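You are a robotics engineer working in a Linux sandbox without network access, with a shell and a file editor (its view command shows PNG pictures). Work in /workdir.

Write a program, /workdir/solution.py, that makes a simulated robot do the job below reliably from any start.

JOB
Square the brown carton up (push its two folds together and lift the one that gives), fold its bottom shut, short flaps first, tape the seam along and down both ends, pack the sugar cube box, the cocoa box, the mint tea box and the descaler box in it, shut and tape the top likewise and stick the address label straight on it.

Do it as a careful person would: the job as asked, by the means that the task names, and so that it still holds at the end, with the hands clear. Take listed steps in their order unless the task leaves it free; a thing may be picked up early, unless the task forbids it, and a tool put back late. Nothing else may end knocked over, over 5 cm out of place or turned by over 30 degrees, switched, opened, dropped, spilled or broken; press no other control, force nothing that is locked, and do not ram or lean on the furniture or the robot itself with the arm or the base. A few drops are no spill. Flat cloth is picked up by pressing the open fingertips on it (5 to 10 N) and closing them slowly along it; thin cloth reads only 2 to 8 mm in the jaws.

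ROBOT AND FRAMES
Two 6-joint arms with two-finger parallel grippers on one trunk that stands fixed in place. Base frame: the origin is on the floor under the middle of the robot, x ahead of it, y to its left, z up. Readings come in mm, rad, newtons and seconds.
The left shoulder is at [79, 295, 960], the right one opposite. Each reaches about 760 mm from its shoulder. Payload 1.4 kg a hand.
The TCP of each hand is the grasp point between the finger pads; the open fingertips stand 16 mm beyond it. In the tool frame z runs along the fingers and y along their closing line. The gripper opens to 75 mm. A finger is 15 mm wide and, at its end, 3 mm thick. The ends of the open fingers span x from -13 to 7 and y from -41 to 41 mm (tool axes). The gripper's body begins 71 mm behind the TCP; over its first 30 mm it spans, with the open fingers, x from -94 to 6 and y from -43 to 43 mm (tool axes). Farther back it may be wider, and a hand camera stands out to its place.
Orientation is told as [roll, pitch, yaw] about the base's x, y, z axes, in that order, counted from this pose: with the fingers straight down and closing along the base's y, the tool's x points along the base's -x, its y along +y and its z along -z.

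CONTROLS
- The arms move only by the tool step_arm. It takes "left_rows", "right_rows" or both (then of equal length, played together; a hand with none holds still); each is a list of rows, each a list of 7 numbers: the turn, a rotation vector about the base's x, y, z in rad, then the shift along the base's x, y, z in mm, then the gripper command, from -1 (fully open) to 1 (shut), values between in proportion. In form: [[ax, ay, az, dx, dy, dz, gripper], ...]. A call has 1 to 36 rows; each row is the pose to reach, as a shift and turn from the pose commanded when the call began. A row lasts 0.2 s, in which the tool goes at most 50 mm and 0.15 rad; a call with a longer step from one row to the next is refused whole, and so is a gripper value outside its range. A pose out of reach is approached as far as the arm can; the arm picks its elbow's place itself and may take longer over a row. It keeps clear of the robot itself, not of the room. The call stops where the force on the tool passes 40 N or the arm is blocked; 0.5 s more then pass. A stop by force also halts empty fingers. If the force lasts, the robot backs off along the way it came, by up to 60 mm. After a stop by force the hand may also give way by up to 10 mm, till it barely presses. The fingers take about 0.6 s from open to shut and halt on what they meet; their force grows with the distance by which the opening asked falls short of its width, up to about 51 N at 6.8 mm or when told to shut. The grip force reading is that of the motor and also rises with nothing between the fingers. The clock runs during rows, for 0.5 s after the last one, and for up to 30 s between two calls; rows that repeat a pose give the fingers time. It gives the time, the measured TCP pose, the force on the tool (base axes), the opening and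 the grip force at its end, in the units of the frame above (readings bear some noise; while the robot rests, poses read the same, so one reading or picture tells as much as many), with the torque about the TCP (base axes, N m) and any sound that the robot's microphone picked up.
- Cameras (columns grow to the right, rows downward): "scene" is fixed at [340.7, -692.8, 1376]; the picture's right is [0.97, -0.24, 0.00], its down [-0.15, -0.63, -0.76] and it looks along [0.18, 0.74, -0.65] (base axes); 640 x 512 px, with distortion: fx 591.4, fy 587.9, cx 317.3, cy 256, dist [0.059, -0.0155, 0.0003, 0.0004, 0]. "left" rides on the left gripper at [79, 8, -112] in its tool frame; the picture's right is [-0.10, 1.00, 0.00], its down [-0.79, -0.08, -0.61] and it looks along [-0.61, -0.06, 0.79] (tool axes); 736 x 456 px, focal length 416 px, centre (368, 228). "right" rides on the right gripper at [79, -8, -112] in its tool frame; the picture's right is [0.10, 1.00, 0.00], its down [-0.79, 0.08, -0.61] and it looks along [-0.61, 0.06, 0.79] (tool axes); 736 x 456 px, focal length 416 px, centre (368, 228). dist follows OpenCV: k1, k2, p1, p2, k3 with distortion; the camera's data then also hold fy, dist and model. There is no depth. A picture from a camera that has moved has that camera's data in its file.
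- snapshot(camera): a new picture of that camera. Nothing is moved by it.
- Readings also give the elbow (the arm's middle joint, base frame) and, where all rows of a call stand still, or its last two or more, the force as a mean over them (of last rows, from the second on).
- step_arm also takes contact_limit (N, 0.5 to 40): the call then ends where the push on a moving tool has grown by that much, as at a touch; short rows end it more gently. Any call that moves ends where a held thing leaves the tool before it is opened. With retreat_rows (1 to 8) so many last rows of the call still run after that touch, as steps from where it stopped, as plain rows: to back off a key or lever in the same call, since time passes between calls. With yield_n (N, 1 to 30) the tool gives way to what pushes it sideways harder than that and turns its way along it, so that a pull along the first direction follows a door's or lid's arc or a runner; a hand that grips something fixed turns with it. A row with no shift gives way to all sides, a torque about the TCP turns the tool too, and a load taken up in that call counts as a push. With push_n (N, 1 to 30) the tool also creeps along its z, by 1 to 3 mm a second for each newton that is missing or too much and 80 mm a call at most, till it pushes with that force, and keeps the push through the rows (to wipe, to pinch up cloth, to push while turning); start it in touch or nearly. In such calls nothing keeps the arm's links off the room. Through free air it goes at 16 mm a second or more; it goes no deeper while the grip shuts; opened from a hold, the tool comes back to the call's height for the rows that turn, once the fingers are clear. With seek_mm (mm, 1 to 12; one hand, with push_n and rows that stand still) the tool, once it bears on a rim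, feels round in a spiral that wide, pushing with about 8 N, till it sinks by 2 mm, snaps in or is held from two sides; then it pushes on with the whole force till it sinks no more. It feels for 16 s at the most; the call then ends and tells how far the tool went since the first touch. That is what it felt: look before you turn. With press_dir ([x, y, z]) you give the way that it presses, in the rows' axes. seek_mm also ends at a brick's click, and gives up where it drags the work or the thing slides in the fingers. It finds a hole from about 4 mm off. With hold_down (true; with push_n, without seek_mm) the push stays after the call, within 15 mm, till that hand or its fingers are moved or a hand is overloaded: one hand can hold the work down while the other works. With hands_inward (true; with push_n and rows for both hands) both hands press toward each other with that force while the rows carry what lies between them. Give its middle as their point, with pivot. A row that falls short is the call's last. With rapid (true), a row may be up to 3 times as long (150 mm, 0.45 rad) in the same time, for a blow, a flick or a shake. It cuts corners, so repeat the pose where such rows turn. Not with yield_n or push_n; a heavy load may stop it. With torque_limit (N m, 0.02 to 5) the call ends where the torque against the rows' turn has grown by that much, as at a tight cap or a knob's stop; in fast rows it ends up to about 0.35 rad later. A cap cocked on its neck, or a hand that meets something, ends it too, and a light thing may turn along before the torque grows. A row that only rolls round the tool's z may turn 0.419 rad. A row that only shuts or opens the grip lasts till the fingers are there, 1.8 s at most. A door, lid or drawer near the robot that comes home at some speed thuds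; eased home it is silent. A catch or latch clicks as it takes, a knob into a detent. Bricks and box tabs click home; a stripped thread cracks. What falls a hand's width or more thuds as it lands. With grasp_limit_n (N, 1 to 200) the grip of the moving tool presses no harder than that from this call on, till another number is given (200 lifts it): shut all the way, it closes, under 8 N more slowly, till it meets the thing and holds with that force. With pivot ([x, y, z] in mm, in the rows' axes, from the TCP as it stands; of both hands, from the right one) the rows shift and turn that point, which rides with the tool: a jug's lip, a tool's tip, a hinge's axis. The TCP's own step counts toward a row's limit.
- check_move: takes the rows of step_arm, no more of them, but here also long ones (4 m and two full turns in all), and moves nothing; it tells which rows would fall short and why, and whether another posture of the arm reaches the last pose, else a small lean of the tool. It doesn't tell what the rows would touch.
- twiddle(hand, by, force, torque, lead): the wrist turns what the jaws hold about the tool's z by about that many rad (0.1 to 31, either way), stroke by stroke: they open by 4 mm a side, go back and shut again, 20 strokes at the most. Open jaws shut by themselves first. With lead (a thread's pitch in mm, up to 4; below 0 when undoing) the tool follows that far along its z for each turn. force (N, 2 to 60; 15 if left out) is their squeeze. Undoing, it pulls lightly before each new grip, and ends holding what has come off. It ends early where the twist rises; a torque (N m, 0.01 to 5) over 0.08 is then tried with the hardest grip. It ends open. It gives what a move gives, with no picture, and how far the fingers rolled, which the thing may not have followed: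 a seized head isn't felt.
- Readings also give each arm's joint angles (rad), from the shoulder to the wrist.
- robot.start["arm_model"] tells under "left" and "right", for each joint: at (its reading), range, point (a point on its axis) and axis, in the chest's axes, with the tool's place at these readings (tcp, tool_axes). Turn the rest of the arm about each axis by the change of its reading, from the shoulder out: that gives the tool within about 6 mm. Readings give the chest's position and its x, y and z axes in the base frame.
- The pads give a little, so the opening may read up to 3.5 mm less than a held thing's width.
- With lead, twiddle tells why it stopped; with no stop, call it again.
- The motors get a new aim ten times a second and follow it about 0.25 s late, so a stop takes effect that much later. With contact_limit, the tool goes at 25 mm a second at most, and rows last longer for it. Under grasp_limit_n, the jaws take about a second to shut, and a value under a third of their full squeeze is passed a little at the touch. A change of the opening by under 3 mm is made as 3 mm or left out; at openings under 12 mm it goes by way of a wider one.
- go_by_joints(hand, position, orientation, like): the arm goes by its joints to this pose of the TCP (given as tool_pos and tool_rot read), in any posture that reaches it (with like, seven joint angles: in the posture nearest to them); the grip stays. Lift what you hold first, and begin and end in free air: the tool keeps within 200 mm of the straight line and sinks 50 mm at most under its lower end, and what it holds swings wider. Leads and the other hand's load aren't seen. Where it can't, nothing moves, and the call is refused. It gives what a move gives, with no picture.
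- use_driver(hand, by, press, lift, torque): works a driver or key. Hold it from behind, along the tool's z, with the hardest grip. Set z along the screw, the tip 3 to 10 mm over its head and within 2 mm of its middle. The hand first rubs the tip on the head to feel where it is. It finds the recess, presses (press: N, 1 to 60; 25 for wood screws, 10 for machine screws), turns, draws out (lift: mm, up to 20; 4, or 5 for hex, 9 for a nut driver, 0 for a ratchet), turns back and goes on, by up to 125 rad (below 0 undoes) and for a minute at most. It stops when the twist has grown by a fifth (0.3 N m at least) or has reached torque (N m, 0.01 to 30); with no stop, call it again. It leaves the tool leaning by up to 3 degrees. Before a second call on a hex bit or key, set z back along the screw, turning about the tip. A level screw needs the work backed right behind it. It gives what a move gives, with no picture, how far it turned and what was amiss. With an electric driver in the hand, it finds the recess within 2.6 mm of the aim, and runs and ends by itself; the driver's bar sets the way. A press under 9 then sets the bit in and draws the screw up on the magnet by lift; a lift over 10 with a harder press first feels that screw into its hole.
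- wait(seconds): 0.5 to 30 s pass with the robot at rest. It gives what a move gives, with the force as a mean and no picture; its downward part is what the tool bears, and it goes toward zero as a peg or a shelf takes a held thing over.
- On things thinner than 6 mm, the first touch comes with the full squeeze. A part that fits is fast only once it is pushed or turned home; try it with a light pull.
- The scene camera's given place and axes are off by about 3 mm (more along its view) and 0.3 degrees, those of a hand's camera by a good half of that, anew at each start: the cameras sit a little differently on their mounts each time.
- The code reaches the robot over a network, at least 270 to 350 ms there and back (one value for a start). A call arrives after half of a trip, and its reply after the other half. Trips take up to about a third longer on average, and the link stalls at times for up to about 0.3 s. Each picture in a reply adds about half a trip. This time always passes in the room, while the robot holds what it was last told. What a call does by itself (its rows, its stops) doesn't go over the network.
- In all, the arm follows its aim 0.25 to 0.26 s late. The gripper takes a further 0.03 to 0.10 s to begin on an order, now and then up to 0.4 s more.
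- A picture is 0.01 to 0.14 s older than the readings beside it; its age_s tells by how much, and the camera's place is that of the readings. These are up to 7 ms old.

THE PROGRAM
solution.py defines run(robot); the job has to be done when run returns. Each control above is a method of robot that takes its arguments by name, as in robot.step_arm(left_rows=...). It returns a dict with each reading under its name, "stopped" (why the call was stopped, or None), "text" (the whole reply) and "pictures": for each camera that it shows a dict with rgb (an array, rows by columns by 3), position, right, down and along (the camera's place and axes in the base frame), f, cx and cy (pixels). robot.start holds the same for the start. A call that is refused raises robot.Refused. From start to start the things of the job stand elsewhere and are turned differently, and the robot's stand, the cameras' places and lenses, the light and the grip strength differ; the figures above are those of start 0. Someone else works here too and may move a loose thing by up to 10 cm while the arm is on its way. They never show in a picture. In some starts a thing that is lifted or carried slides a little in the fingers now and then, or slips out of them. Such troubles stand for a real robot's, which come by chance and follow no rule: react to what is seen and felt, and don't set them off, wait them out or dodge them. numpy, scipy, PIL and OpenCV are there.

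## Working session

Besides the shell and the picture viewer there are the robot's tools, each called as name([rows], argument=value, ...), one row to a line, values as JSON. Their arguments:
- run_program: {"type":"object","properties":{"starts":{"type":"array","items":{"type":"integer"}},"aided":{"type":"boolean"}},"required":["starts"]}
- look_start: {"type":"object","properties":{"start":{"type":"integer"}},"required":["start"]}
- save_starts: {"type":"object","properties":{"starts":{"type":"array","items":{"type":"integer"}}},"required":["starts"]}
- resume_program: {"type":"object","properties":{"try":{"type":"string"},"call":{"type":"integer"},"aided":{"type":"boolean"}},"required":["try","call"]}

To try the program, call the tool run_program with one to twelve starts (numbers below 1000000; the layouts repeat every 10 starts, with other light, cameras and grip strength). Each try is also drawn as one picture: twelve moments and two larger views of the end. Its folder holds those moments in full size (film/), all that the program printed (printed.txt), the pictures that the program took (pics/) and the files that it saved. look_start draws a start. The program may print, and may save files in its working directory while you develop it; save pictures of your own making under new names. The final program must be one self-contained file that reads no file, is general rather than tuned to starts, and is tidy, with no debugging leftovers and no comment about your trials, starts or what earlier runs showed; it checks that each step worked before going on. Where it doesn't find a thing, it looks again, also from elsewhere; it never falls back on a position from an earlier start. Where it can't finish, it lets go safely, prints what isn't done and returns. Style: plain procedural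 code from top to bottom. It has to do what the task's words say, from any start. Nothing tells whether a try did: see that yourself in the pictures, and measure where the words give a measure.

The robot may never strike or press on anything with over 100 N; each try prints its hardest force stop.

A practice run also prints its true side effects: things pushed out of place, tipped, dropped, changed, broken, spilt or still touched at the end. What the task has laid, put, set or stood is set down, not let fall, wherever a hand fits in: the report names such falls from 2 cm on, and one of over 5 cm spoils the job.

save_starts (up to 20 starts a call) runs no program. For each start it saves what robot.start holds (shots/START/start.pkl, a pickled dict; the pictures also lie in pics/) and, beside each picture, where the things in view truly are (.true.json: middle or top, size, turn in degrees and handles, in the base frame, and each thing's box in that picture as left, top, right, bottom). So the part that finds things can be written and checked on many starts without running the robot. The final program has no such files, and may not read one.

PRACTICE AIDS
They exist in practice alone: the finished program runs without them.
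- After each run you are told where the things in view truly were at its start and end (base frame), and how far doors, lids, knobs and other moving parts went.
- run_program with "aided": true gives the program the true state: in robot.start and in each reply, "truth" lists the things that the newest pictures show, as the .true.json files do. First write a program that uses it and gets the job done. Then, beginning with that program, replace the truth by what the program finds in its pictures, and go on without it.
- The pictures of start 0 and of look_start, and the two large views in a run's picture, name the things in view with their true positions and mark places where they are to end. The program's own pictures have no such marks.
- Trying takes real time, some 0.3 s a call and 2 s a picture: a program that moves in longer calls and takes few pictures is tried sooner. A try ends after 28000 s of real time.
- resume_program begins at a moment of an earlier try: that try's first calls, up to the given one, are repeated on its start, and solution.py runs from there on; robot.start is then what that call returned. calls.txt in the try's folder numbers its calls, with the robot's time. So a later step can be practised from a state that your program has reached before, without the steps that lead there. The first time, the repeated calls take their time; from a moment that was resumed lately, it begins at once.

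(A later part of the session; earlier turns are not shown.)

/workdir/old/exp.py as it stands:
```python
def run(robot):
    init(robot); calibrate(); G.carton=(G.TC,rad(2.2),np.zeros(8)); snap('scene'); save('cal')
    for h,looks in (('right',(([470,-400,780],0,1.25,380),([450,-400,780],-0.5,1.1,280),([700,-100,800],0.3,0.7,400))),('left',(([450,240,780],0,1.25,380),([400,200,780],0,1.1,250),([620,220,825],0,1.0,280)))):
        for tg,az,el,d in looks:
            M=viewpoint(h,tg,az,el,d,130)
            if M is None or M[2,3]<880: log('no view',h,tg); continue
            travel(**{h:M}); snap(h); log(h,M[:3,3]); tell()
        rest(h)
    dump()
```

```bash
cd /workdir; sed -n 270,601p steps.py
```

```text
    return A@pose([-114,-20,76.6],facing(-0.58,PI/2,-PI/2))@pose([0,0,-back])
def stand_fitness(M,N,points):
    yield from fitness('left',36,(stand_pose(M,N,*at) for at in((0,60),(0,),(1,55),(1,),(.25,),(.5,),(.75,))),points)
    yield from spaced([*panels(placed(M)),*panels(placed(N@pose([0,0,0],Ry(PI/2))))],points)
def stand_up():
    """Pull the lying carton up by a flap on to its taped bottom."""
    if not lying(G.carton): return
    points=surroundings(); goal=best(*pack_places(placed(shift(middle(),-EZ*24.5)@pose([0,0,0],Ry(PI/2)))))
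    slide(best(places(500,-50,828,[118,124,112]),lambda M: stand_fitness(M,pose([*goal[:2,3],803.7],M[:3,:3]),points))); M=middle()
    halfway=[pose([*place[:2,3],803.7],blend(goal,M,t)[:3,:3]) for place in(goal,*places(440,-50,0,[90])) for t in(0,0.5,1)]
    N=best(halfway[:120],lambda N: stand_fitness(M,N,points)); expect(placed(N@pose([0,0,0],Ry(PI/2))))
    travel({'left':36},left=stand_pose(M,N,0,60)); confirm_carton()
    move(12,left=stand_pose(M,N,0,45)); settle('left'); move(10,left=stand_pose(M,N,0)); settle('left'); pinch_card('left')
    move(10,0.06,1,left=[press('left',stand_pose(M,N,t),EZ*0.6*(1-t)) for t in np.linspace(0,1,13)])
    move(5,hold=1,left=press('left',G.aim['left'],-EZ*0.5)); grip('left',24); move(12,left=stand_pose(M,N,1,55))
    review(*G.outcomes,G.carton); require(not lying(G.carton),'the carton has not stood up')
def pinch_card(h):
    grip(h,0); require(1<width(h)<6,'the fingers did not get the flap')

#### Folding the flaps
def short_flap_pose(h,M,R,angle,force=0.,off=0.,radius=60,face=1):
    """A shut hand on the outer (face 1) or inner (-1) face of an upper short flap that stands at this angle."""
    s=SIDE[h]; along=np.array([0,-s*np.sin(angle),np.cos(angle)]); normal=M[:3,:3]@[0,s*np.cos(angle),np.sin(angle)]*face
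    return press(h,touch(ap(M,[0,s*106.6,47]+along*radius)+normal*(1.6+off),normal,M[:3,:3]@R),-normal*force)
def splay_pose(h,M,lean,out,force=0.,off=0.,radius=64):
    R=facing(-PI/2,lean) if h=='left' else Rx(np.interp(out,[0,1,2],[-0.12,0,0.3]))@facing(0,lean)
    return short_flap_pose(h,M,R,-out,force,off,radius,-1)
# How far each short flap is bent outward; it springs back to six tenths of that.
SPLAY={'left':rad(120),'right':rad(88)}
def splay_fitness(h,M,lean,points): return fitness(h,0,(splay_pose(h,M,lean,*at) for at in((0,0,16,100),(0.5,3),(1.2,4),(SPLAY[h],4.5))),points)
def splay_leans(M,points):
    """How far each hand leans to splay its flap, and how well that will do. The wrists come close to each other."""
    options=np.arange(0.25,0.9,0.1); rated={h:[min(1,*splay_fitness(h,M,lean,points)) for lean in options] for h in SIDE}
    def ratings(pair):
        yield from(rated[h][k] for h,k in zip(SIDE,pair))
        arms=[angles(h,splay_pose(h,M,options[k],0,0,16,100)) for h,k in zip(SIDE,pair)]
        if all(q is not None for q in arms): yield (balls_gap(*map(links,SIDE,arms))-14-6*G.tries)/14
    pair=best(sorted(product(range(len(options)),repeat=2),key=sum),ratings)
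    return dict(zip(SIDE,options[list(pair)])),min(ratings(pair))
def splay():
    """Bend the short top flaps outward, out of the way of the hand that packs."""
    flaps=upper_flaps(G.carton)[2:]; rest=-0.6*np.array(list(SPLAY.values()))
    if all(G.carton.flaps[flaps]<rest+0.3): return
    station(*pack_places(G.carton)); M=middle(); lean,_=splay_leans(M,surroundings())
    start=dict(zip(SIDE,np.clip(-G.carton.flaps[flaps],0,1))); expect(folded(flaps,rest))
    def both(*stages): return {h:[splay_pose(h,M,lean[h],max(start[h],part*SPLAY[h]),*how) for part,*how in stages] for h in SIDE}
    travel({'left':0,'right':0},**{h:way[0] for h,way in both((0,0,16,100)).items()}); confirm_carton(); settle('left','right')
    move(10,**both((0,0,14),(0,0,4))); outs={h:np.clip(rad(range(0,121,10)),start[h],SPLAY[h]) for h in SIDE}
    move(10,hold=1,**{h:[splay_pose(h,M,lean[h],out,np.interp(out,[0,0.5,2.1],[0,3.2,4.8])) for out in outs[h]] for h in SIDE}); wait(5)
    move(10,**both((0.83,2.8),(0.71,1.2),(0.58,),(0.5,0,25))); move(15,**{h:toward(h,G.aim[h],EZ*50) for h in SIDE})
    review(*G.outcomes); require(all(G.carton.flaps[flaps]<rest+0.35),'a short flap still stands up')
def fold_postures(h,M,keys):
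    """Heading and tilt of a hand at each of these angles of its short flap, clear of the long flaps."""
    points=surroundings(); long=cloud(panels(G.carton)[4+upper_flaps(G.carton)[:2]],8); chosen=[]
    options=[np.array(posture) for posture in product(np.arange(0,2.35,0.1),np.arange(0.15,1.1,0.1))]
    for angle in keys[::-1]:
        usual=[1.3,np.interp(angle,[-1.5,0,1.2,2.3,2.65],[0.9,1.05,0.8,0.75,0.3])]; later=chosen[0] if chosen else(angle,np.array(usual))
        def ratings(posture):
            for t in(0,0.5):
                between=posture*(1-t)+later[1]*t if chosen else posture; a=angle*(1-t)+later[0]*t; R=facing(-SIDE[h]*between[0],between[1])
                P=short_flap_pose(h,M,R,a,0,0,102 if a==keys[0] else 60); yield from fitness(h,0,[P],points)
                yield reachable(h,short_flap_pose(h,M,R,a,(max(4.5,2*a+0.3)-keys[0])*(a>=0))); yield hand_gaps(P,0,long).min()/9
        chosen.insert(0,(angle,best(sorted(options,key=lambda posture: norm(posture-usual)+norm(posture-later[1])/2),ratings)))
    log('  postures',h,[p for _,p in chosen])
    return np.array([posture for _,posture in chosen]).T
def fold_short(farthest):
    """Press both short flaps in past level and hold them there, so that they stay down."""
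    M=middle(); flaps=upper_flaps(G.carton)[2:]; splayed=dict(zip(SIDE,np.maximum(-G.carton.flaps[flaps],0))); rest=farthest*0.62
    keys={h:[-splayed[h]-0.33,0,0.7,1.4,farthest] for h in SIDE}; postures={h:fold_postures(h,M,keys[h]) for h in SIDE}; expect(folded(flaps,rest))
    def at(h,angle,*how):
        heading,tilt=(np.interp(angle,keys[h],values) for values in postures[h])
        return short_flap_pose(h,M,facing(-SIDE[h]*heading,tilt),angle,*how)
    travel({'left':0,'right':0},**{h:at(h,keys[h][0],0,0,102) for h in SIDE}); confirm_carton(); settle('left','right')
    move(10,**{h:[at(h,keys[h][0]*(1-t),2*t*splayed[h],0,max(80-66*t,58-3*G.tries)) for t in np.linspace(0,1,7)] for h in SIDE})
    move(10,**{h:[at(h,rad(a),min(4,a/10+3*splayed[h])) for a in range(0,61,10)] for h in SIDE})
    move(10,hold=2,**{h:[at(h,a,0.5+a*2+splayed[h],0,np.interp(a,[1.2,2,2.3,2.6],[60,55,55,60])) for a in np.linspace(rad(70),farthest,9)] for h in SIDE}); wait(30)
    log('  short',[ap(inv(M)@here(h),TIP) for h in SIDE])
    move(10,**{h:[at(h,*stage) for stage in((farthest-0.26,3.5,0,55),(farthest-0.52,2,0,55),(rest,0,0,55),(rest,0,15,50))] for h in SIDE})
    move(12,**{h:toward(h,G.aim[h],EZ*70+M[:3,1]*SIDE[h]*20) for h in SIDE})
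    review(*G.outcomes); require(G.carton.flaps[flaps].min()>rad(55),'a short flap has not stayed down')
def roll_pose(M,side,angle,back=0.,force=0.):
    """The left hand on the end of the far (side 1) or near (-1) long flap."""
    P=M@pose([side*(76.6-52*np.sin(angle)),94,50.5+52*np.cos(angle)],Ry(-side*angle)@facing(-PI/2,rad(72)))
    return press('left',P@pose([0,0,-back]),-EZ*force)
def keep_pose(M,z,force=0.): return press('right',tip(ap(M,[-24,0,z]),M[:3,:3]@facing(0,0.4),NAIL),-EZ*force)
def fold_long(side):
    """Roll a long flap down over the short ones; it springs back to about halfway."""
    flaps=upper_flaps(G.carton); flap=flaps[(side+1)//2]
    if G.carton.flaps[flap]>rad(30): return
    place_for_taping(); M=middle(); start=G.carton.flaps[flap]
    expect(folded(flap,rad(43))); springy=side>0 and G.carton.flaps[flaps[2:]].min()<rad(88)
    travel({'left':40},left=roll_pose(M,side,start,50))
    if springy: travel({'right':75},right=keep_pose(M,90))
    confirm_carton()
    if springy: move(10,right=keep_pose(M,70)); settle('right'); move(6,hold=1,right=[keep_pose(M,48),keep_pose(M,36,2)])
    move(12,left=roll_pose(M,side,start,36)); settle('left'); move(10,left=roll_pose(M,side,start)); settle('left'); pinch_card('left')
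    move(8,0.07,2,left=[roll_pose(M,side,a,0,3) for a in np.linspace(start+0.05,rad(78),9)]); wait(3)
    move(8,0.06,1,left=[roll_pose(M,side,rad(a),0,force) for a,force in((66,1.5),(56,0.7),(47,0))])
    grip('left',16); move(10,left=[roll_pose(M,side,rad(47),42),shift(roll_pose(M,side,rad(47),60),EZ*15)])
    if springy: move(12,right=[keep_pose(M,55),shift(keep_pose(M,140),-M[:3,0]*25)])
    review(*G.outcomes); require(G.carton.flaps[flap]>rad(25),'a long flap has not stayed down')

#### Taping
# The hand's pose in the gun's frame: for taping, and turned about for carrying it.
TAPE_GRASP=pose([-190,32.5,-7],DOWN@Rz(PI))
def carry_grasp(tilt=35): return pose([-190-tilt*0.186,32.5,-7],Ry(-rad(tilt))@DOWN)
def rolled(grasp,roll):
    """A grasp turned about the handle, to reach farther out. The gun turns with it as the fingers shut."""
    return pose([0,32.5,0],Rx(roll))@pose([0,-32.5,0])@grasp@pose([0,0,-16*abs(roll)])
def take_gun(grasp,roll=0.):
    inspect('tape gun','right',[-165,45,0],330)
    P=G.things['tape gun']@rolled(grasp,roll); travel({'right':50},right=shift(P,EZ*70))
    move(15,right=shift(P,EZ*12)); settle('right'); move(5,right=P); settle('right'); grip('right',0)
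    require(17<width('right')<27,'the fingers did not get the handle')
    hold('right','tape gun',grasp,GUN_BALLS); G.weight['right']=(4.5,ap(inv(grasp),[-125,50,0])); move(8,right=shift(P,EZ*40))
def gun_fitness(place,grasps,points): return fitness('right',50,(shift(place@grasp,EZ*z) for grasp in grasps for z in(0,70)),points)
def carry_gun(place):
    """Take the gun to a place by a grasp that is within reach at both ends, or else halfway there."""
    points=np.r_[surroundings('tape gun'),cloud(panels(G.carton))]; source=G.things['tape gun']
    ways=list(product((0,0.15,-0.15,0.3,-0.3,0.45,-0.45),[carry_grasp(tilt) for tilt in(35,20,50,5)]+[TAPE_GRASP]))
    def ratings(way):
        roll,grasp=way
        for A,held in((source,rolled(grasp,roll)),(place,grasp)): yield from(2*rating for rating in gun_fitness(A,[held],points))
    if min(ratings(best(ways,ratings)))<-5: place=blend(source,place,0.5)
    roll,grasp=best(ways,ratings); log('  carry',roll,grasp[:3,2]); take_gun(grasp,roll); lay('right',place)
def turn_gun():
    """Lay the gun so that it can be taken for taping."""
    home=G.homes['tape gun']; points=surroundings('tape gun'); others=np.r_[points,cloud(panels(G.carton))]
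    if min(gun_fitness(G.things['tape gun'],[TAPE_GRASP],points))>0.5: return
    options=sorted(product(range(0,-101,-20),[-25],rad(range(20,81,6))),key=lambda x: 60*x[2]-x[0])
    def ratings(place):
        yield from gun_fitness(place,(TAPE_GRASP,carry_grasp()),points); yield from spaced(ap(place,GUN_SOLIDS),others,50)
    carry_gun(best((slid(home,*x,HUB) for x in options),ratings))
def return_gun():
    home=G.homes['tape gun']
    if alike(G.things['tape gun'],home,15,0.1): return
    carry_gun(home); park(); find('tape gun')
    require(alike(G.things['tape gun'],home,25,0.17),'the tape gun is not back in its place')
def gun_pose(M,y,z,lean):
    """The gun with its roller at (y, z) over the carton's seam and its handle leaning toward the left end."""
    x=-EZ*np.cos(lean)-EY*np.sin(lean); up=EZ*np.sin(lean)-EY*np.cos(lean)
    return M@pose([0,y,z],np.c_[x,up,np.cross(x,up)])
def roller_pose(M,grasp,y,z,lean,force=(0,0)): return press('right',gun_pose(M,y,z,lean)@grasp,M[:3,:3]@np.r_[0,force],inv(grasp)[:3,3])
def straddle_pose(M,y,z,force=0.): return press('left',tip(ap(M,[0,y,z]),M[:3,:3]@facing(-PI/2,0.55),NAIL),-EZ*force)
def aside_pose(M): return toward('left',tip(ap(M,[100,30,100]),facing(-PI/2,1.1)),M[:3,0]*40)
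def steady_pose(M,z,force=0.): return press('left',tip(ap(M,[45,-25,z]),facing(-1.6,1.28)),-EZ*force)
def steady(M):
    """Bear down on the carton: harder while it is empty, and less hard where the arm counts that as being blocked."""
    for force in np.array([1,0.8,0.6])*(12 if M[2,3]>TABLE+100 else 8):
        try: move(8,hold=1,left=[steady_pose(M,58),steady_pose(M,58,force)]); return
        except Trouble: continue
def gun_gap(P,guns):
    """Least distance from the left arm, with its hand at P, to the gun in any of these poses."""
    if room('left',P)<0: return -99.
    return min(balls_gap(links('left',angles('left',P)),np.c_[ap(gun,GUN_BALLS[:,:3]),GUN_BALLS[:,3]]) for gun in guns)
# How far the gun leans at the far edge, and on the far end, where its blade must stay off the wall.
GUN_LEAN,WALL_LEAN=rad(57),rad(62)
def place_for_taping():
    """Bring the carton to where the long flaps can be rolled down and the seam taped."""
    points=surroundings(); others=surroundings('tape gun'); on_flaps=middle()[2,3]>TABLE+100
    def ratings(M):
        yield reachable('right',roller_pose(M,TAPE_GRASP,121,1,WALL_LEAN,(-5,0)))*3
        yield reachable('left',steady_pose(M,58,12)); yield (gun_gap(steady_pose(M,58),[gun_pose(M,y,58,GUN_LEAN) for y in(92,123)])+8)/22
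        if on_flaps: yield max(reachable('right',shove_pose('right',M,(-1.2,tilt),7),shove_pose('right',M,(-1.2,tilt),0,25)) for tilt in(0.7,0.9,1.15))
        guns=[gun_pose(M,*at) for at in((-150,16,0),(-119,6,0),(-100,64,0),(92,64,GUN_LEAN),(121,1,GUN_LEAN),(139,1,rad(30)))]
        yield from fitness('right',22,[P@TAPE_GRASP for P in guns]+[keep_pose(M,90)],others)
        yield from fitness('left',40,[steady_pose(M,52),aside_pose(M),straddle_pose(M,45,118),straddle_pose(M,45,52,13)],points)
        yield from fitness('left',40,(roll_pose(M,side,a,back) for side in(1,-1) for a,back in((0,50),(0,0),(rad(78),0),(rad(47),60))),points)
        yield from spaced(panels(placed(M)),points); yield from spaced([part for P in guns for part in ap(P,GUN_SOLIDS)],others,12)
    station(places(505,-100,middle()[2,3],[140,145,135,150,130]),ratings)
def sight_gun():
    """The grasp by which the right hand truly holds the gun, from where the left camera sees the tape over its roller."""
    grasp=G.held['right'].grasp; p=snap('left'); p['open']=arm_shadow(p,'left',joints('left'))==0; p=without(p,panels(G.carton))
    across=np.arange(-60,61); pixels=project(p,ap(here('right')@inv(grasp),[[(x,-10,z) for z in across] for x in range(-60,1,4)]))
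    profile=(lookup(p['open'],pixels)*(lookup(coloured(p,'tape'),pixels)-0.5)).mean(0); score=np.convolve(profile,np.ones(49),'same')
    aside=across[score.argmax()]; log('  gun aside',aside,'score %.1f'%score.max())
    require(score.max()>5 and abs(aside-4)<22,'the tape gun has slid in the fingers'); return shift(grasp,-EZ*aside)
def straddle(M):
    """Hold both long flaps down with the left hand, one under each finger."""
    settle('left'); move(10,left=straddle_pose(M,45,100)); settle('left')
    for z,force,opening in((88,1,72),(78,4,64),(68,7,54),(60,9,45),(54,11,38),(52,13,34)): move(8,openings={'left':opening},left=straddle_pose(M,45,z,force))
    see_carton(G.outcomes[0],retreat=False); x,_,z=ap(inv(middle())@here('left'),NAIL); log('  straddle',x,z)
    require(abs(x)<17 and z<60,'the fingers do not hold both long flaps down')
def run_gun():
    """Hold the long flaps down, run the gun up one end, along the seam and down the other end, and cut."""
    M=middle(); grasp=G.held['right'].grasp; push=5; down=8; tail=6; line=steer=0.
    def roller(*at): return roller_pose(shift(M,M[:3,0]*(line+steer)),grasp,*at)
    def found(): return ap(inv(M)@here('right'),inv(grasp)[:3,3])
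    def roll(stride,*stages):
        """Take the roller through these stages, steer it back toward its line, and tell where it has got to."""
        nonlocal steer
        move(stride,0.04,1,right=[roller(*at) for at in stages]); steer=np.clip(steer+0.6*(line-found()[0]),-15,15); log('  roll',found(),round(steer))
        return found()[1:]
    def round_edge(start,lean,depth):
        """Feel the roller on round an edge until it is this deep under the face that it leaves, whose angle from upright is start."""
        def normal(a): return np.array([np.sin(a),np.cos(a)])
        place=first=found()[1:]; lead=6
        for _ in range(18):
            sunk=(first-place)@normal(start)
            if sunk>depth: return place
            a=start+np.arccos(np.clip(1-(sunk-1)/17,0,1)); onward=normal(a+PI/2)
            before,place=place,roll(8,(*(place+lead*onward),lean,0.5*onward-3.5*normal(min(a+0.3*(sunk>3),start+PI/2))))
            lead=lead+4 if(place-before)@onward<2.5 else 6
        raise Trouble('the roller does not go round an edge')
    expect(folded(upper_flaps(G.carton),SHUT),G.carton)
    travel({'left':75},right=toward('right',roller(-140,60,0),EZ*45),left=straddle_pose(M,45,118)); grasp=sight_gun()
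    move(15,right=[roller(-150,z,0) for z in(60,tail+10)]); confirm_carton(); straddle(M); M=middle(); listen()
    # The tape rips off its roll as long as it is being laid, and snaps where it parts.
    for line,force in((0,push),(0,6.5),(11,6),(-11,6)):
        steer=0.; move(10,right=roller(-128,tail,0)); settle('right',point=inv(grasp)[:3,3])
        roll(4,(-119,tail,0),*[(-119,tail,0,(force,0))]*2); log('  touch',found())
        if 'rip' in listen(): break
    else: raise Trouble('the tape does not catch on the carton')
    roll(4,(-119,42,0,(push,0))); top=round_edge(-PI/2,0,20)[1]; sounds=[listen()]
    for y in(-70,-40,-10): roll(5,(y,top,0,(0,-down)))
    # The tape now holds the flaps. The left hand makes way, and steadies the carton from behind the gun.
    move(10,left=[straddle_pose(M,45,50,4),straddle_pose(M,45,52),straddle_pose(M,60,85)]); travel({'left':0},left=aside_pose(M))
    for part in np.linspace(0,1,13)[1:].reshape(3,4): roll(5,*[(95*t-10,top,GUN_LEAN*t,(0,-down)) for t in part])
    roll(5,(92,top,GUN_LEAN,(0,-push))); move(12,left=[steady_pose(M,z) for z in(90,64)]); settle('left'); steady(M)
    round_edge(0,GUN_LEAN,4); sounds.append(listen()); log('  far')
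    roll(5,(122,35,WALL_LEAN)); aim=14; y,z=roll(4,(119,31,WALL_LEAN,(-push,0)),(119,aim,WALL_LEAN,(-push,0)))
    for _ in range(4):
        if z<2 or 'snap' in G.heard: break
        aim-=min(z,10); y,z=roll(4,(119,aim,WALL_LEAN,(-push,0)))
    log('  down',y,z)
    for lean in rad([50,43,36,29,22]):
        if 'snap' not in G.heard: roll(4,(y+max(0,rad(42)-lean)*26,z,lean,(-3,0)))
    sounds.append(listen().partition('snap')[0]); log('  sounds',sounds)
    G.rips=[0 if 'snap' in sound else sound.count('rip') for sound in sounds]
    move(6,right=roller(y+18,z,rad(30))); move(12,left=[steady_pose(M,z) for z in(58,85)]); park('left'); move(12,right=roller(y+25,z+90,rad(30)))
def far_tail():
    """How far the left camera sees the tape go down the carton's far end."""
    M=middle(); p=overlook('left',ap(M,[0,108,20]),230,0,0.7); park()
    if p is None: return 0
    strips=[share(p,'tape',[ap(M,block((-12,108,z),(12,108.2,z+4)))]) for z in range(44,-30,-4)]; log('  tail',np.array(strips))
    return 4+4*np.argmin(np.greater([*strips,0],0.4))
def tape():
    """Tape the seam at the upper end of the carton, and see that the tape lies on it."""
    if not any(G.rips):
        turn_gun(); place_for_taping(); take_gun(TAPE_GRASP); run_gun(); lay('right',G.held['right'].source)
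    review(folded(upper_flaps(G.carton),SHUT)); scene=snap('scene'); (near,along,far),G.rips=G.rips,[0,0,0]
    seam=[share(scene,'tape',[ap(middle(),block((-12,y,52),(12,y+15,52.2)))]) for y in range(-97,90,15)]; log('  seam',np.array(seam))
    require(near and along>5,'the tape did not run off in one piece'); require(min(seam)>0.3,'the tape does not cover the seam')
    require(far>1 or far and far_tail()>30,'the tape does not go down the far end')

#### Packing
# For each box: its place in the carton, and the tilt of the hand that brings it.
SLOTS={'sugar cube box':(-31,48,0.06),'cocoa box':(31,48,0.06),'mint tea box':(31,-48,0.41),'descaler box':(-31,-48,0.41)}
def box_grasp(name):
    _,y,tilt=SLOTS[name]; return pose([6*np.sign(y),0,G.sizes[name][2]/2-3],facing(0,tilt))
def stow_pose(M,name,x,y,z,lean=0.):
    """The hand with a box whose lowest edge is at height z over (x, y) of the carton, leaning away from the long wall."""
    size=G.sizes[name]; pitch=max(0,np.interp(z,[-15,15,70],[0,0.2,0.4])-SLOTS[name][2])
    return M@pose([x,y,z+size[2]/2+size[1]/2*abs(np.sin(lean))],Rz(-PI/2)@Rx(lean)@Ry(-pitch))@box_grasp(name)
def stow_way(name):
    x,y,_=SLOTS[name]; lean=0.24*np.sign(x)
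    return [(0,110,108),(0,0.6*y,70),(0.9*x,y,15,lean),(x,y,-12,lean),(x,y,-48,lean)]
def pack_places(c):
    """Places for the standing carton c, rated by whether all slots are within reach and its splayed flaps leave the boxes free."""
    points=surroundings(); c=folded(upper_flaps(c)[2:],[-0.6*SPLAY[h] for h in SIDE],c)
    picks=[shift(G.things[name]@box_grasp(name),EZ*z) for name in BOXES if name in G.things for z in(0,50)]
    def ratings(M):
        yield from fitness('left',60,(stow_pose(M,name,*at) for name in BOXES for at in stow_way(name)[::2]),points)
        walls=panels(placed(M,c)); yield from spaced(walls,points); walls=cloud(walls,20)
        for P in picks: yield hand_gaps(P,75,walls).min()/12
        yield splay_leans(M,points)[1]
    return places(425,-40,803.7,[118,126,134,142,150,156]),ratings
def grasp_fitness(name,P,points): return fitness('left',G.sizes[name][1]+16,(P@pose([0,0,-back]) for back in(0,25,50)),points)
def take_box(name,grasp):
    """Take a box by its long sides and lift it."""
    size=G.sizes[name]; above=pose([0,0,42/grasp[2,2]])
    travel({'left':75},left=G.things[name]@grasp@above); settle('left'); spot(name,'left'); P=G.things[name]@grasp
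    move(10,openings={'left':size[1]+18},left=P@pose([0,0,-28])); settle('left'); move(8,left=P); settle('left',within=2.5); grip('left',0,grasp_limit_n=25)
    require(abs(width('left')-size[1])<5,f'the fingers did not get the {name}')
    hold('left',name,grasp,np.array([(u*(size[0]/2-20),v*8,0,26) for u in(-1,0,1) for v in(-1,1)]))
    move(12,left=[shift(P,EZ*8),shift(P@pose([0,0,-42]),EZ*8)])
def free_box(name):
    """Where the hand has no room to take a box as its slot needs it, bring it back to where it first stood."""
    place=G.things[name]; home=G.homes[name]; others=surroundings(name); points=surroundings(); M=middle()
    if alike(place,home,15,0.2) or min(grasp_fitness(name,place@box_grasp(name),np.r_[others,cloud(panels(G.carton))]))>0.3: return
    ways=sorted(product(np.arange(-0.3,0.8,0.15),(0,PI),range(-30,31,15)),key=lambda way: abs(way[0]-0.15)+way[1]+abs(way[2])/60)
    grasps=[pose([along,0,G.sizes[name][2]/2-3],facing(heading,tilt)) for tilt,heading,along in ways]
    grasp=best(grasps,lambda grasp: (rating for A in(place,home) for rating in grasp_fitness(name,A@grasp,others)))
    def aside(N):
        walls=panels(placed(N)); yield from spaced(walls,points,10)
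        yield min(hand_gaps(place@grasp@pose([0,0,-back]),75,cloud(walls,20)).min() for back in(0,50))/15
    station(places(M[0,3]+20,M[1,3]-40,M[2,3],np.degrees(azimuth(M[:3,1]))+np.array([0,12,-12])),aside)
    take_box(name,grasp); lay('left',home)
def pack(name):
    """Set a box down in its slot."""
    if name not in G.things: return
    free_box(name); station(*pack_places(G.carton)); take_box(name,box_grasp(name)); size=G.sizes[name]; M=middle(); way=stow_way(name); x,y,_,lean=way[-1]
    travel(left=stow_pose(M,name,*way[0])); confirm_carton()
    move(12,left=[stow_pose(M,name,*at) for at in way[1:3]]); settle('left'); move(6,left=[stow_pose(M,name,*at) for at in way[3:]])
    P=G.aim['left']; move(5,hold=1,left=press('left',P,-EZ*1.2)); high=here('left')[2,3]-P[2,3]; log('  stowed',high)
    require(width('left')>size[1]-5,f'the {name} has slipped out of the fingers'); require(high<12,f'the {name} does not go down into the carton')
    release('left'); grip('left',size[1]+9,grasp_limit_n=200)
    move(12,left=[stow_pose(M,name,*at) for at in((x,y,-15,lean),(0.8*x,y,10,lean),way[1],(0,90,85))])
    inside=share(snap('left'),BOXES[name][0],[ap(M@pose([x,y,size[2]/2-47],Rz(PI/2)),block(-size/2,size/2))]); log('  in slot',inside)
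    if inside>0.15: return
    park(); outside=locate(name,[snap('scene')],G.homes[name],*USUAL[name][1:])
    if outside is not None: G.things[name]=outside; raise Trouble(f'the {name} is not in the carton')

#### The label
LABEL_GRASP=tip([-43,0,0],facing(0,rad(70),-PI/2))
def label_pose(M,height,force=0.):
    """The left hand with the label's free end on the carton's top and its held end this high."""
    y=np.sqrt(100**2-min(height-3,52)**2)-57
    return press('left',M@tip([-37,y,52.1+height],facing(-PI/2,rad(70),-PI/2)),-EZ*force)
def dab_pose(M,x,y,height,force=0.): return press('right',tip(ap(M,[x,y,52.1+height]),M[:3,:3]@facing(0.4,0.6),NAIL),-EZ*force)
def peel_label():
    """Peel the label off its feeder by the end that stands out."""
    inspect('label','left',[0,0,0],240); B=G.things['label']; P=B@LABEL_GRASP
    travel({'left':26},left=shift(P,-B[:3,0]*45)); settle('left'); move(8,left=P); settle('left'); grip('left',0)
    move(5,hold=1,left=[shift(P,EZ*up-B[:3,0]*back) for back,up in((15,0),(40,3),(70,8),(100,20),(110,60))])
    left=share(snap('scene'),'white',[ap(B,LABEL)]); log('  label left',left); snap('left')
    require(left<0.4,'the label has stayed on its feeder')
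    hold('left','label',LABEL_GRASP,np.array([[0,0,0,45.],[40,0,-10,45]])); G.things['feeder']=B
def stick_label():
    """Lay the label along the carton's top and press it on."""
    require(G.held['left'],'the label has been lost'); M=middle()
    travel(left=label_pose(M,100)); confirm_carton()
    move(8,left=label_pose(M,68)); settle('left'); move(4,hold=1,left=[label_pose(M,height) for height in(52,40,25,12,5)])
    settle('left'); move(4,hold=1,left=label_pose(M,4,1))
    travel({'right':30},right=dab_pose(M,-37,-20,35)); move(8,right=dab_pose(M,-37,-20,10)); settle('right')
    move(6,hold=1,right=[dab_pose(M,-37,-20,0,force) for force in(0,6)])
    release('left'); grip('left',8); move(4,hold=1,left=shift(label_pose(M,4),M[:3,1]*45+EZ*4)); move(12,left=shift(label_pose(M,4),M[:3,1]*70+EZ*50)); park('left')
    for y in(-45,0,20,45):
        move(10,right=[G.aim['right']]+[dab_pose(M,-37,y,10)]); move(6,hold=1,right=[dab_pose(M,-37,y,0,force) for force in(0,6)])
    move(10,right=[dab_pose(M,-37,45,height) for height in(0,40)]); review(G.carton)
    on=share(snap('scene'),'white',[ap(middle()@pose([-37,0,52.1],Rz(PI/2)),LABEL)]); log('  label on',on)
    require(on>0.4,'the label is not on the carton')
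```

```bash
cd /workdir; cat main.py dev.py exp.py; cat brief.sh
```

```text
#### The job
def begin(robot):
    G.robot=robot; G.last=robot.start; G.errors={'left':np.zeros(18),'right':np.zeros(18),'scene':np.zeros(6)}
    G.sent,G.q,G.aim,G.lag,G.trim,G.park,G.things,G.held,G.load,G.weight=({} for _ in range(10))
    G.opening={h:75. for h in SIDE}; G.adrift=set(); G.heard=''
    G.gains={name:np.full(3,1/80) for name in('scene',*SIDE)}; G.carton=G.sought=None; G.outcomes=[]; G.rips=[0,0,0]; G.rise=8.8
    G.sizes={name:np.array(size,float) for name,(_,size) in BOXES.items()}
    for h in SIDE: forget_aim(h); release(h)
    p=snap('scene'); G.drawings=np.zeros_like(p['open']); choose_parking(p)
CLOSING=[('fold the far long flap',fold_long,1),('fold the near long flap',fold_long,-1),('turn the tape gun',turn_gun),('tape the seam',tape)]
JOB=[('calibrate',calibrate),('find the things',survey),('open the carton',open_folds),('square the carton',overbend),('turn the bottom up',tumble,False),('fold the short bottom flaps',fold_short,rad(152)),*CLOSING,
    ('lay the carton down',tumble,True),('stand the carton up',stand_up),('splay the short top flaps',splay),
    *[(f'pack the {name}',pack,name) for name in BOXES],('fold the short top flaps',fold_short,rad(132)),*CLOSING,('put the tape gun back',return_gun),('peel the label off',peel_label),('stick the label on',stick_label)]
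def give_way(*ways):
    """Shift the hands by the first of these ways that the arms can go."""
    for way in ways:
        try: move(10,**{h:toward(h,G.aim[h],d) for h,d in way.items()}); return
        except Trouble:
            for h in way: anchor(h)
def at_carton(h):
    """Whether a hand's fingertips are in the carton or among its upper flaps."""
    return G.carton and G.carton.skew>OPENED and not lying(G.carton) and all(abs(ap(inv(middle())@here(h),TIP))<[85,115,135])
def free_hands():
    """Stop pressing, let go of a flap, back off, and put back what the hands still hold."""
    for h in SIDE:
        if h in G.adrift: anchor(h)
        held=G.held[h]
        if held and held.name!='label' and width(h)<12: G.things[held.name]=held.source; G.sought=held.name; release(h)
    busy=[h for h in SIDE if abs(G.q[h]-G.park[h]).max()>0.01]
    if busy: give_way({h:miss(h) for h in busy})
    for h in busy:
        if not G.held[h] and G.opening[h]==0 and width(h)>1: grip(h,min(75,width(h)+14),grasp_limit_n=200)
        for _ in range(4):
            give_way({h:EZ*45 if G.held[h] else G.aim[h][:3,2]*-45},{h:EZ*45},{h:EX*30+EZ*30})
            if not at_carton(h): break
    for h in SIDE:
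        if G.held[h] and G.held[h].name!='label': lay(h,G.held[h].source)
    park()
def recover():
    """After a step has gone wrong, look at everything anew and bring the carton back if it has been moved."""
    free_hands(); before=G.carton
    if not G.things: return
    see_carton(before,*G.outcomes); scene=snap('scene')
    for name in set(G.things)&{'label',*BOXES}:
        M=locate(name,[scene],G.things[name],*USUAL[name][1:])
        if M is not None: G.things[name]=M; compare(name)
    if G.sought in G.things: find(G.sought,scene); G.sought=None
    square=abs(G.carton.skew-PI/2)<0.2 and lying(G.carton)==lying(before) and abs(before.skew-PI/2)<0.2
    if square and not G.held['left'] and not alike(middle(),middle(before),30,0.2): slide(middle(before))
def attempt(name,step,arguments):
    """Try a step a few times. Tells whether it worked."""
    for G.tries in range(5):
        try:
            if G.tries: recover()
            step(*arguments); expect(); return True
        except (Trouble,G.robot.Refused) as trouble: print(f'Could not {name}: {trouble}.'); log('TROUBLE',trouble,[(fr.name,fr.lineno) for fr in traceback.extract_tb(trouble.__traceback__)][1:-1])
    return False
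def run(robot):
    begin(robot)
    for done,(name,step,*arguments) in enumerate(JOB):
        if attempt(name,step,arguments): continue
        attempt('free the hands',free_hands,()); print('Not done:',', '.join(name for name,*_ in JOB[done:])); return
    print('The carton is packed, taped and labelled.')

import pickle,os,time,traceback
np.set_printoptions(precision=1,suppress=True,linewidth=220)
LOGF=[]; PICS=[]; DEV=SimpleNamespace(n=0,truth={},stage='',sup={})
def log(*a):
    if not LOGF: LOGF.append(open('dbg.txt','w'))
    print(*a,file=LOGF[0],flush=True)
class Spy:
    def __init__(s,r): s.r=r; s.start=r.start; s.Refused=getattr(r,'Refused',KeyError)
    def __getattr__(s,name):
        def call(**k):
            DEV.n+=1; r=getattr(s.r,name)(**k)
            if name=='snapshot': DEV.truth={t['name']:t for t in r.get('truth',[])}; return r
            extra=[l for l in r['text'].split('\n') if not l.startswith(('left_','right_','chest','clock','left joints','right joints'))]
            hs=[h for h in SIDE if h+'_rows' in k or k.get('hand')==h]; old=G.last; G.last=r
            log(f'#{DEV.n} t={r["clock"]:.0f}',*[f'{h[0].upper()} {here(h)[:3,3]} e={miss(h)} F={np.array(r.get(h+"_mean force",r[h+"_wrist_force"]))} w={width(h)};' for h in hs],extra or '')
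            G.last=old; return r
        return call
def keep_picture(p):
    if 'keep' in vars(DEV): PICS.append(dict(n=DEV.n,stage=DEV.stage,p={k:v for k,v in p.items() if k!='open'},open=np.packbits(p['open']),truth=DEV.truth,G=pickle.dumps({k:v for k,v in vars(G).items() if k not in('robot','drawings')})))
def dump(): pickle.dump(PICS,open('log.pkl','wb'))
def save(name):
    pickle.dump((DEV.n,{k:v for k,v in vars(G).items() if k!='robot'}),open(f'st_{name}.pkl','wb')); log('SAVED',name,'call',DEV.n)
def load(robot,path):
    DEV.n,d=pickle.load(open('/workdir/runs/'+path+'.pkl','rb')); vars(G).update(d); G.robot=Spy(robot)
    G.heard=''; G.tries=0; G.rips=[0,0,0]; G.rise=8.8
    if 'homes' not in d: G.homes=dict(G.things); G.homes['tape gun']=G.gun_home; G.sought=None
def true_carton(truth,c):
    t={k.replace('brown carton','').strip():v for k,v in truth.items() if k.startswith('brown carton')}; skew=c.skew; fl=c.flaps.copy()
    for n in ('left wall','right wall'):
        if n in t: skew=rad(t[n]['now'])
    if 'back wall' in t: skew=PI-rad(t['back wall']['now'])
    keys=['','right wall','back wall','left wall']+[f'{n} {e} flap' for e in('bottom','top') for n in('front','right','back','left')]
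    for i,k in enumerate(keys[4:]):
        if k in t: fl[i]=rad(t[k]['now'])
    P=panels(carton(np.eye(4),skew,fl)).mean(1); idx=[i for i,k in enumerate(keys) if k in t]
    if len(idx)<3: return None
    A=P[idx]; B=np.array([t[keys[i]]['centre'] for i in idx]); R,_=Rotation.align_vectors(B-B.mean(0),A-A.mean(0))
    return carton(pose(B.mean(0)-R.apply(A.mean(0)),R.as_matrix()),skew,fl)
def true_thing(truth,name):
    t=truth.get({'tape gun':'red tape gun','label':'address label'}.get(name,name))
    if t is None: return None
    M=pose(t['centre'],Rz(rad(t['yaw'])))
    return M@pose([141.5,-51,0]) if name=='tape gun' else M@pose([0,0,0],Rz(PI/2)) if name=='label' else M
def compare(*a):
    try: compare_(*a)
    except Exception as e: log('  compare failed',e)
def compare_(name,c=None):
    d=np.degrees
    if name=='carton':
        c=c or G.carton; t=true_carton(DEV.truth,c); M=middle(c); out=['  SEE carton',M[:3,3].round(),round(d(azimuth(M[:3,1]))),'sk',round(d(c.skew)),d(c.flaps).round().astype(int)]
        if t: N=middle(t); out+=['err',M[:3,3]-N[:3,3],round(d(azimuth(M[:3,1])-azimuth(N[:3,1])),1),'true sk',round(d(t.skew)),d(t.flaps).round().astype(int),'tilt',round(d(apart(pose([0,0,0],inv(N)[:3,:3]@t.frame[:3,:3]),pose([0,0,0],inv(M)[:3,:3]@c.frame[:3,:3]))[1]))]
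        return log(*out)
    M=G.things[name]; N=true_thing(DEV.truth,name)
    log('  SEE',name,M[:3,3].round(),round(d(azimuth(M[:3,0]))),*([] if N is None else ['err',(inv(N)@M)[:3,3],round((d(azimuth((inv(N)@M)[:3,0]))+90)%180-90,1)]))
def worst_lack(h,way,w,things,given,ends):
    out=[]
    for n,q in enumerate(np.concatenate([np.linspace(a,b,20) for a,b in zip(way,way[1:])])):
        c=clearances(h,q,w,things); d=np.minimum(28,np.min([gaps+50*abs(q-end).max() for gaps,end in zip(given,ends)],0))-3-c; out.append((d.max(),n,d.argmax(),c[d.argmax()]))
    d,n,k,c=max(out); return '' if d<5 else f"({(list(G.things)+['trunk']+['carton']*bool(G.carton)+['table','arm'])[k]} gap {c:.0f} at {n/20:.1f})"
import glob
CASES={'110_start4*/st_1':2}; LAST=99; RETRY=1
def run(robot):
    DEV.keep=1; first=0; last=LAST
    try:
        if robot.start['clock']>5:
            found={p[14:-4]:v for k,v in CASES.items() for p in glob.glob('/workdir/runs/'+k+'.pkl')}
            def unlike(k):
                r=pickle.load(open('/workdir/runs/'+k+'.pkl','rb'))[1]['last']
                return abs(r['clock']-robot.start['clock'])/3+sum(norm(np.subtract(r[h+'_tool_pos'],robot.start[h+'_tool_pos'])) for h in SIDE)
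            case=min(found,key=unlike); load(robot,case); log('CASE',case,unlike(case)); first=int(case.split('_')[-1])+1; last=found[case]; hook(case)
        else: begin(Spy(robot))
        for i,(name,step,*args) in list(enumerate(JOB))[first:last+1]:
            DEV.stage=i; log('==',i,name,'%.0fs'%time.process_time(),time.strftime('%H:%M:%S'))
            if not RETRY: step(*args)
            elif not attempt(name,step,args): attempt('free the hands',free_hands,()); break
            save(str(i))
        log('== END',time.strftime('%H:%M:%S'))
    except Exception: log(traceback.format_exc(limit=-4))
    dump()
def hook(case): pass
# the log without calls and plain ratings
D=${2:-$(ls -dt runs/*/ | head -1)}; echo $D
grep -v -e '^#.*; $' -e 'best of rated 1.00' -e '^SAVED' -e '^  locate' -e '^  adjust' -e 'lack 0$' -e '^  errors' $D/dbg.txt | tr -s ' ' | cut -c1-${1:-200}
```

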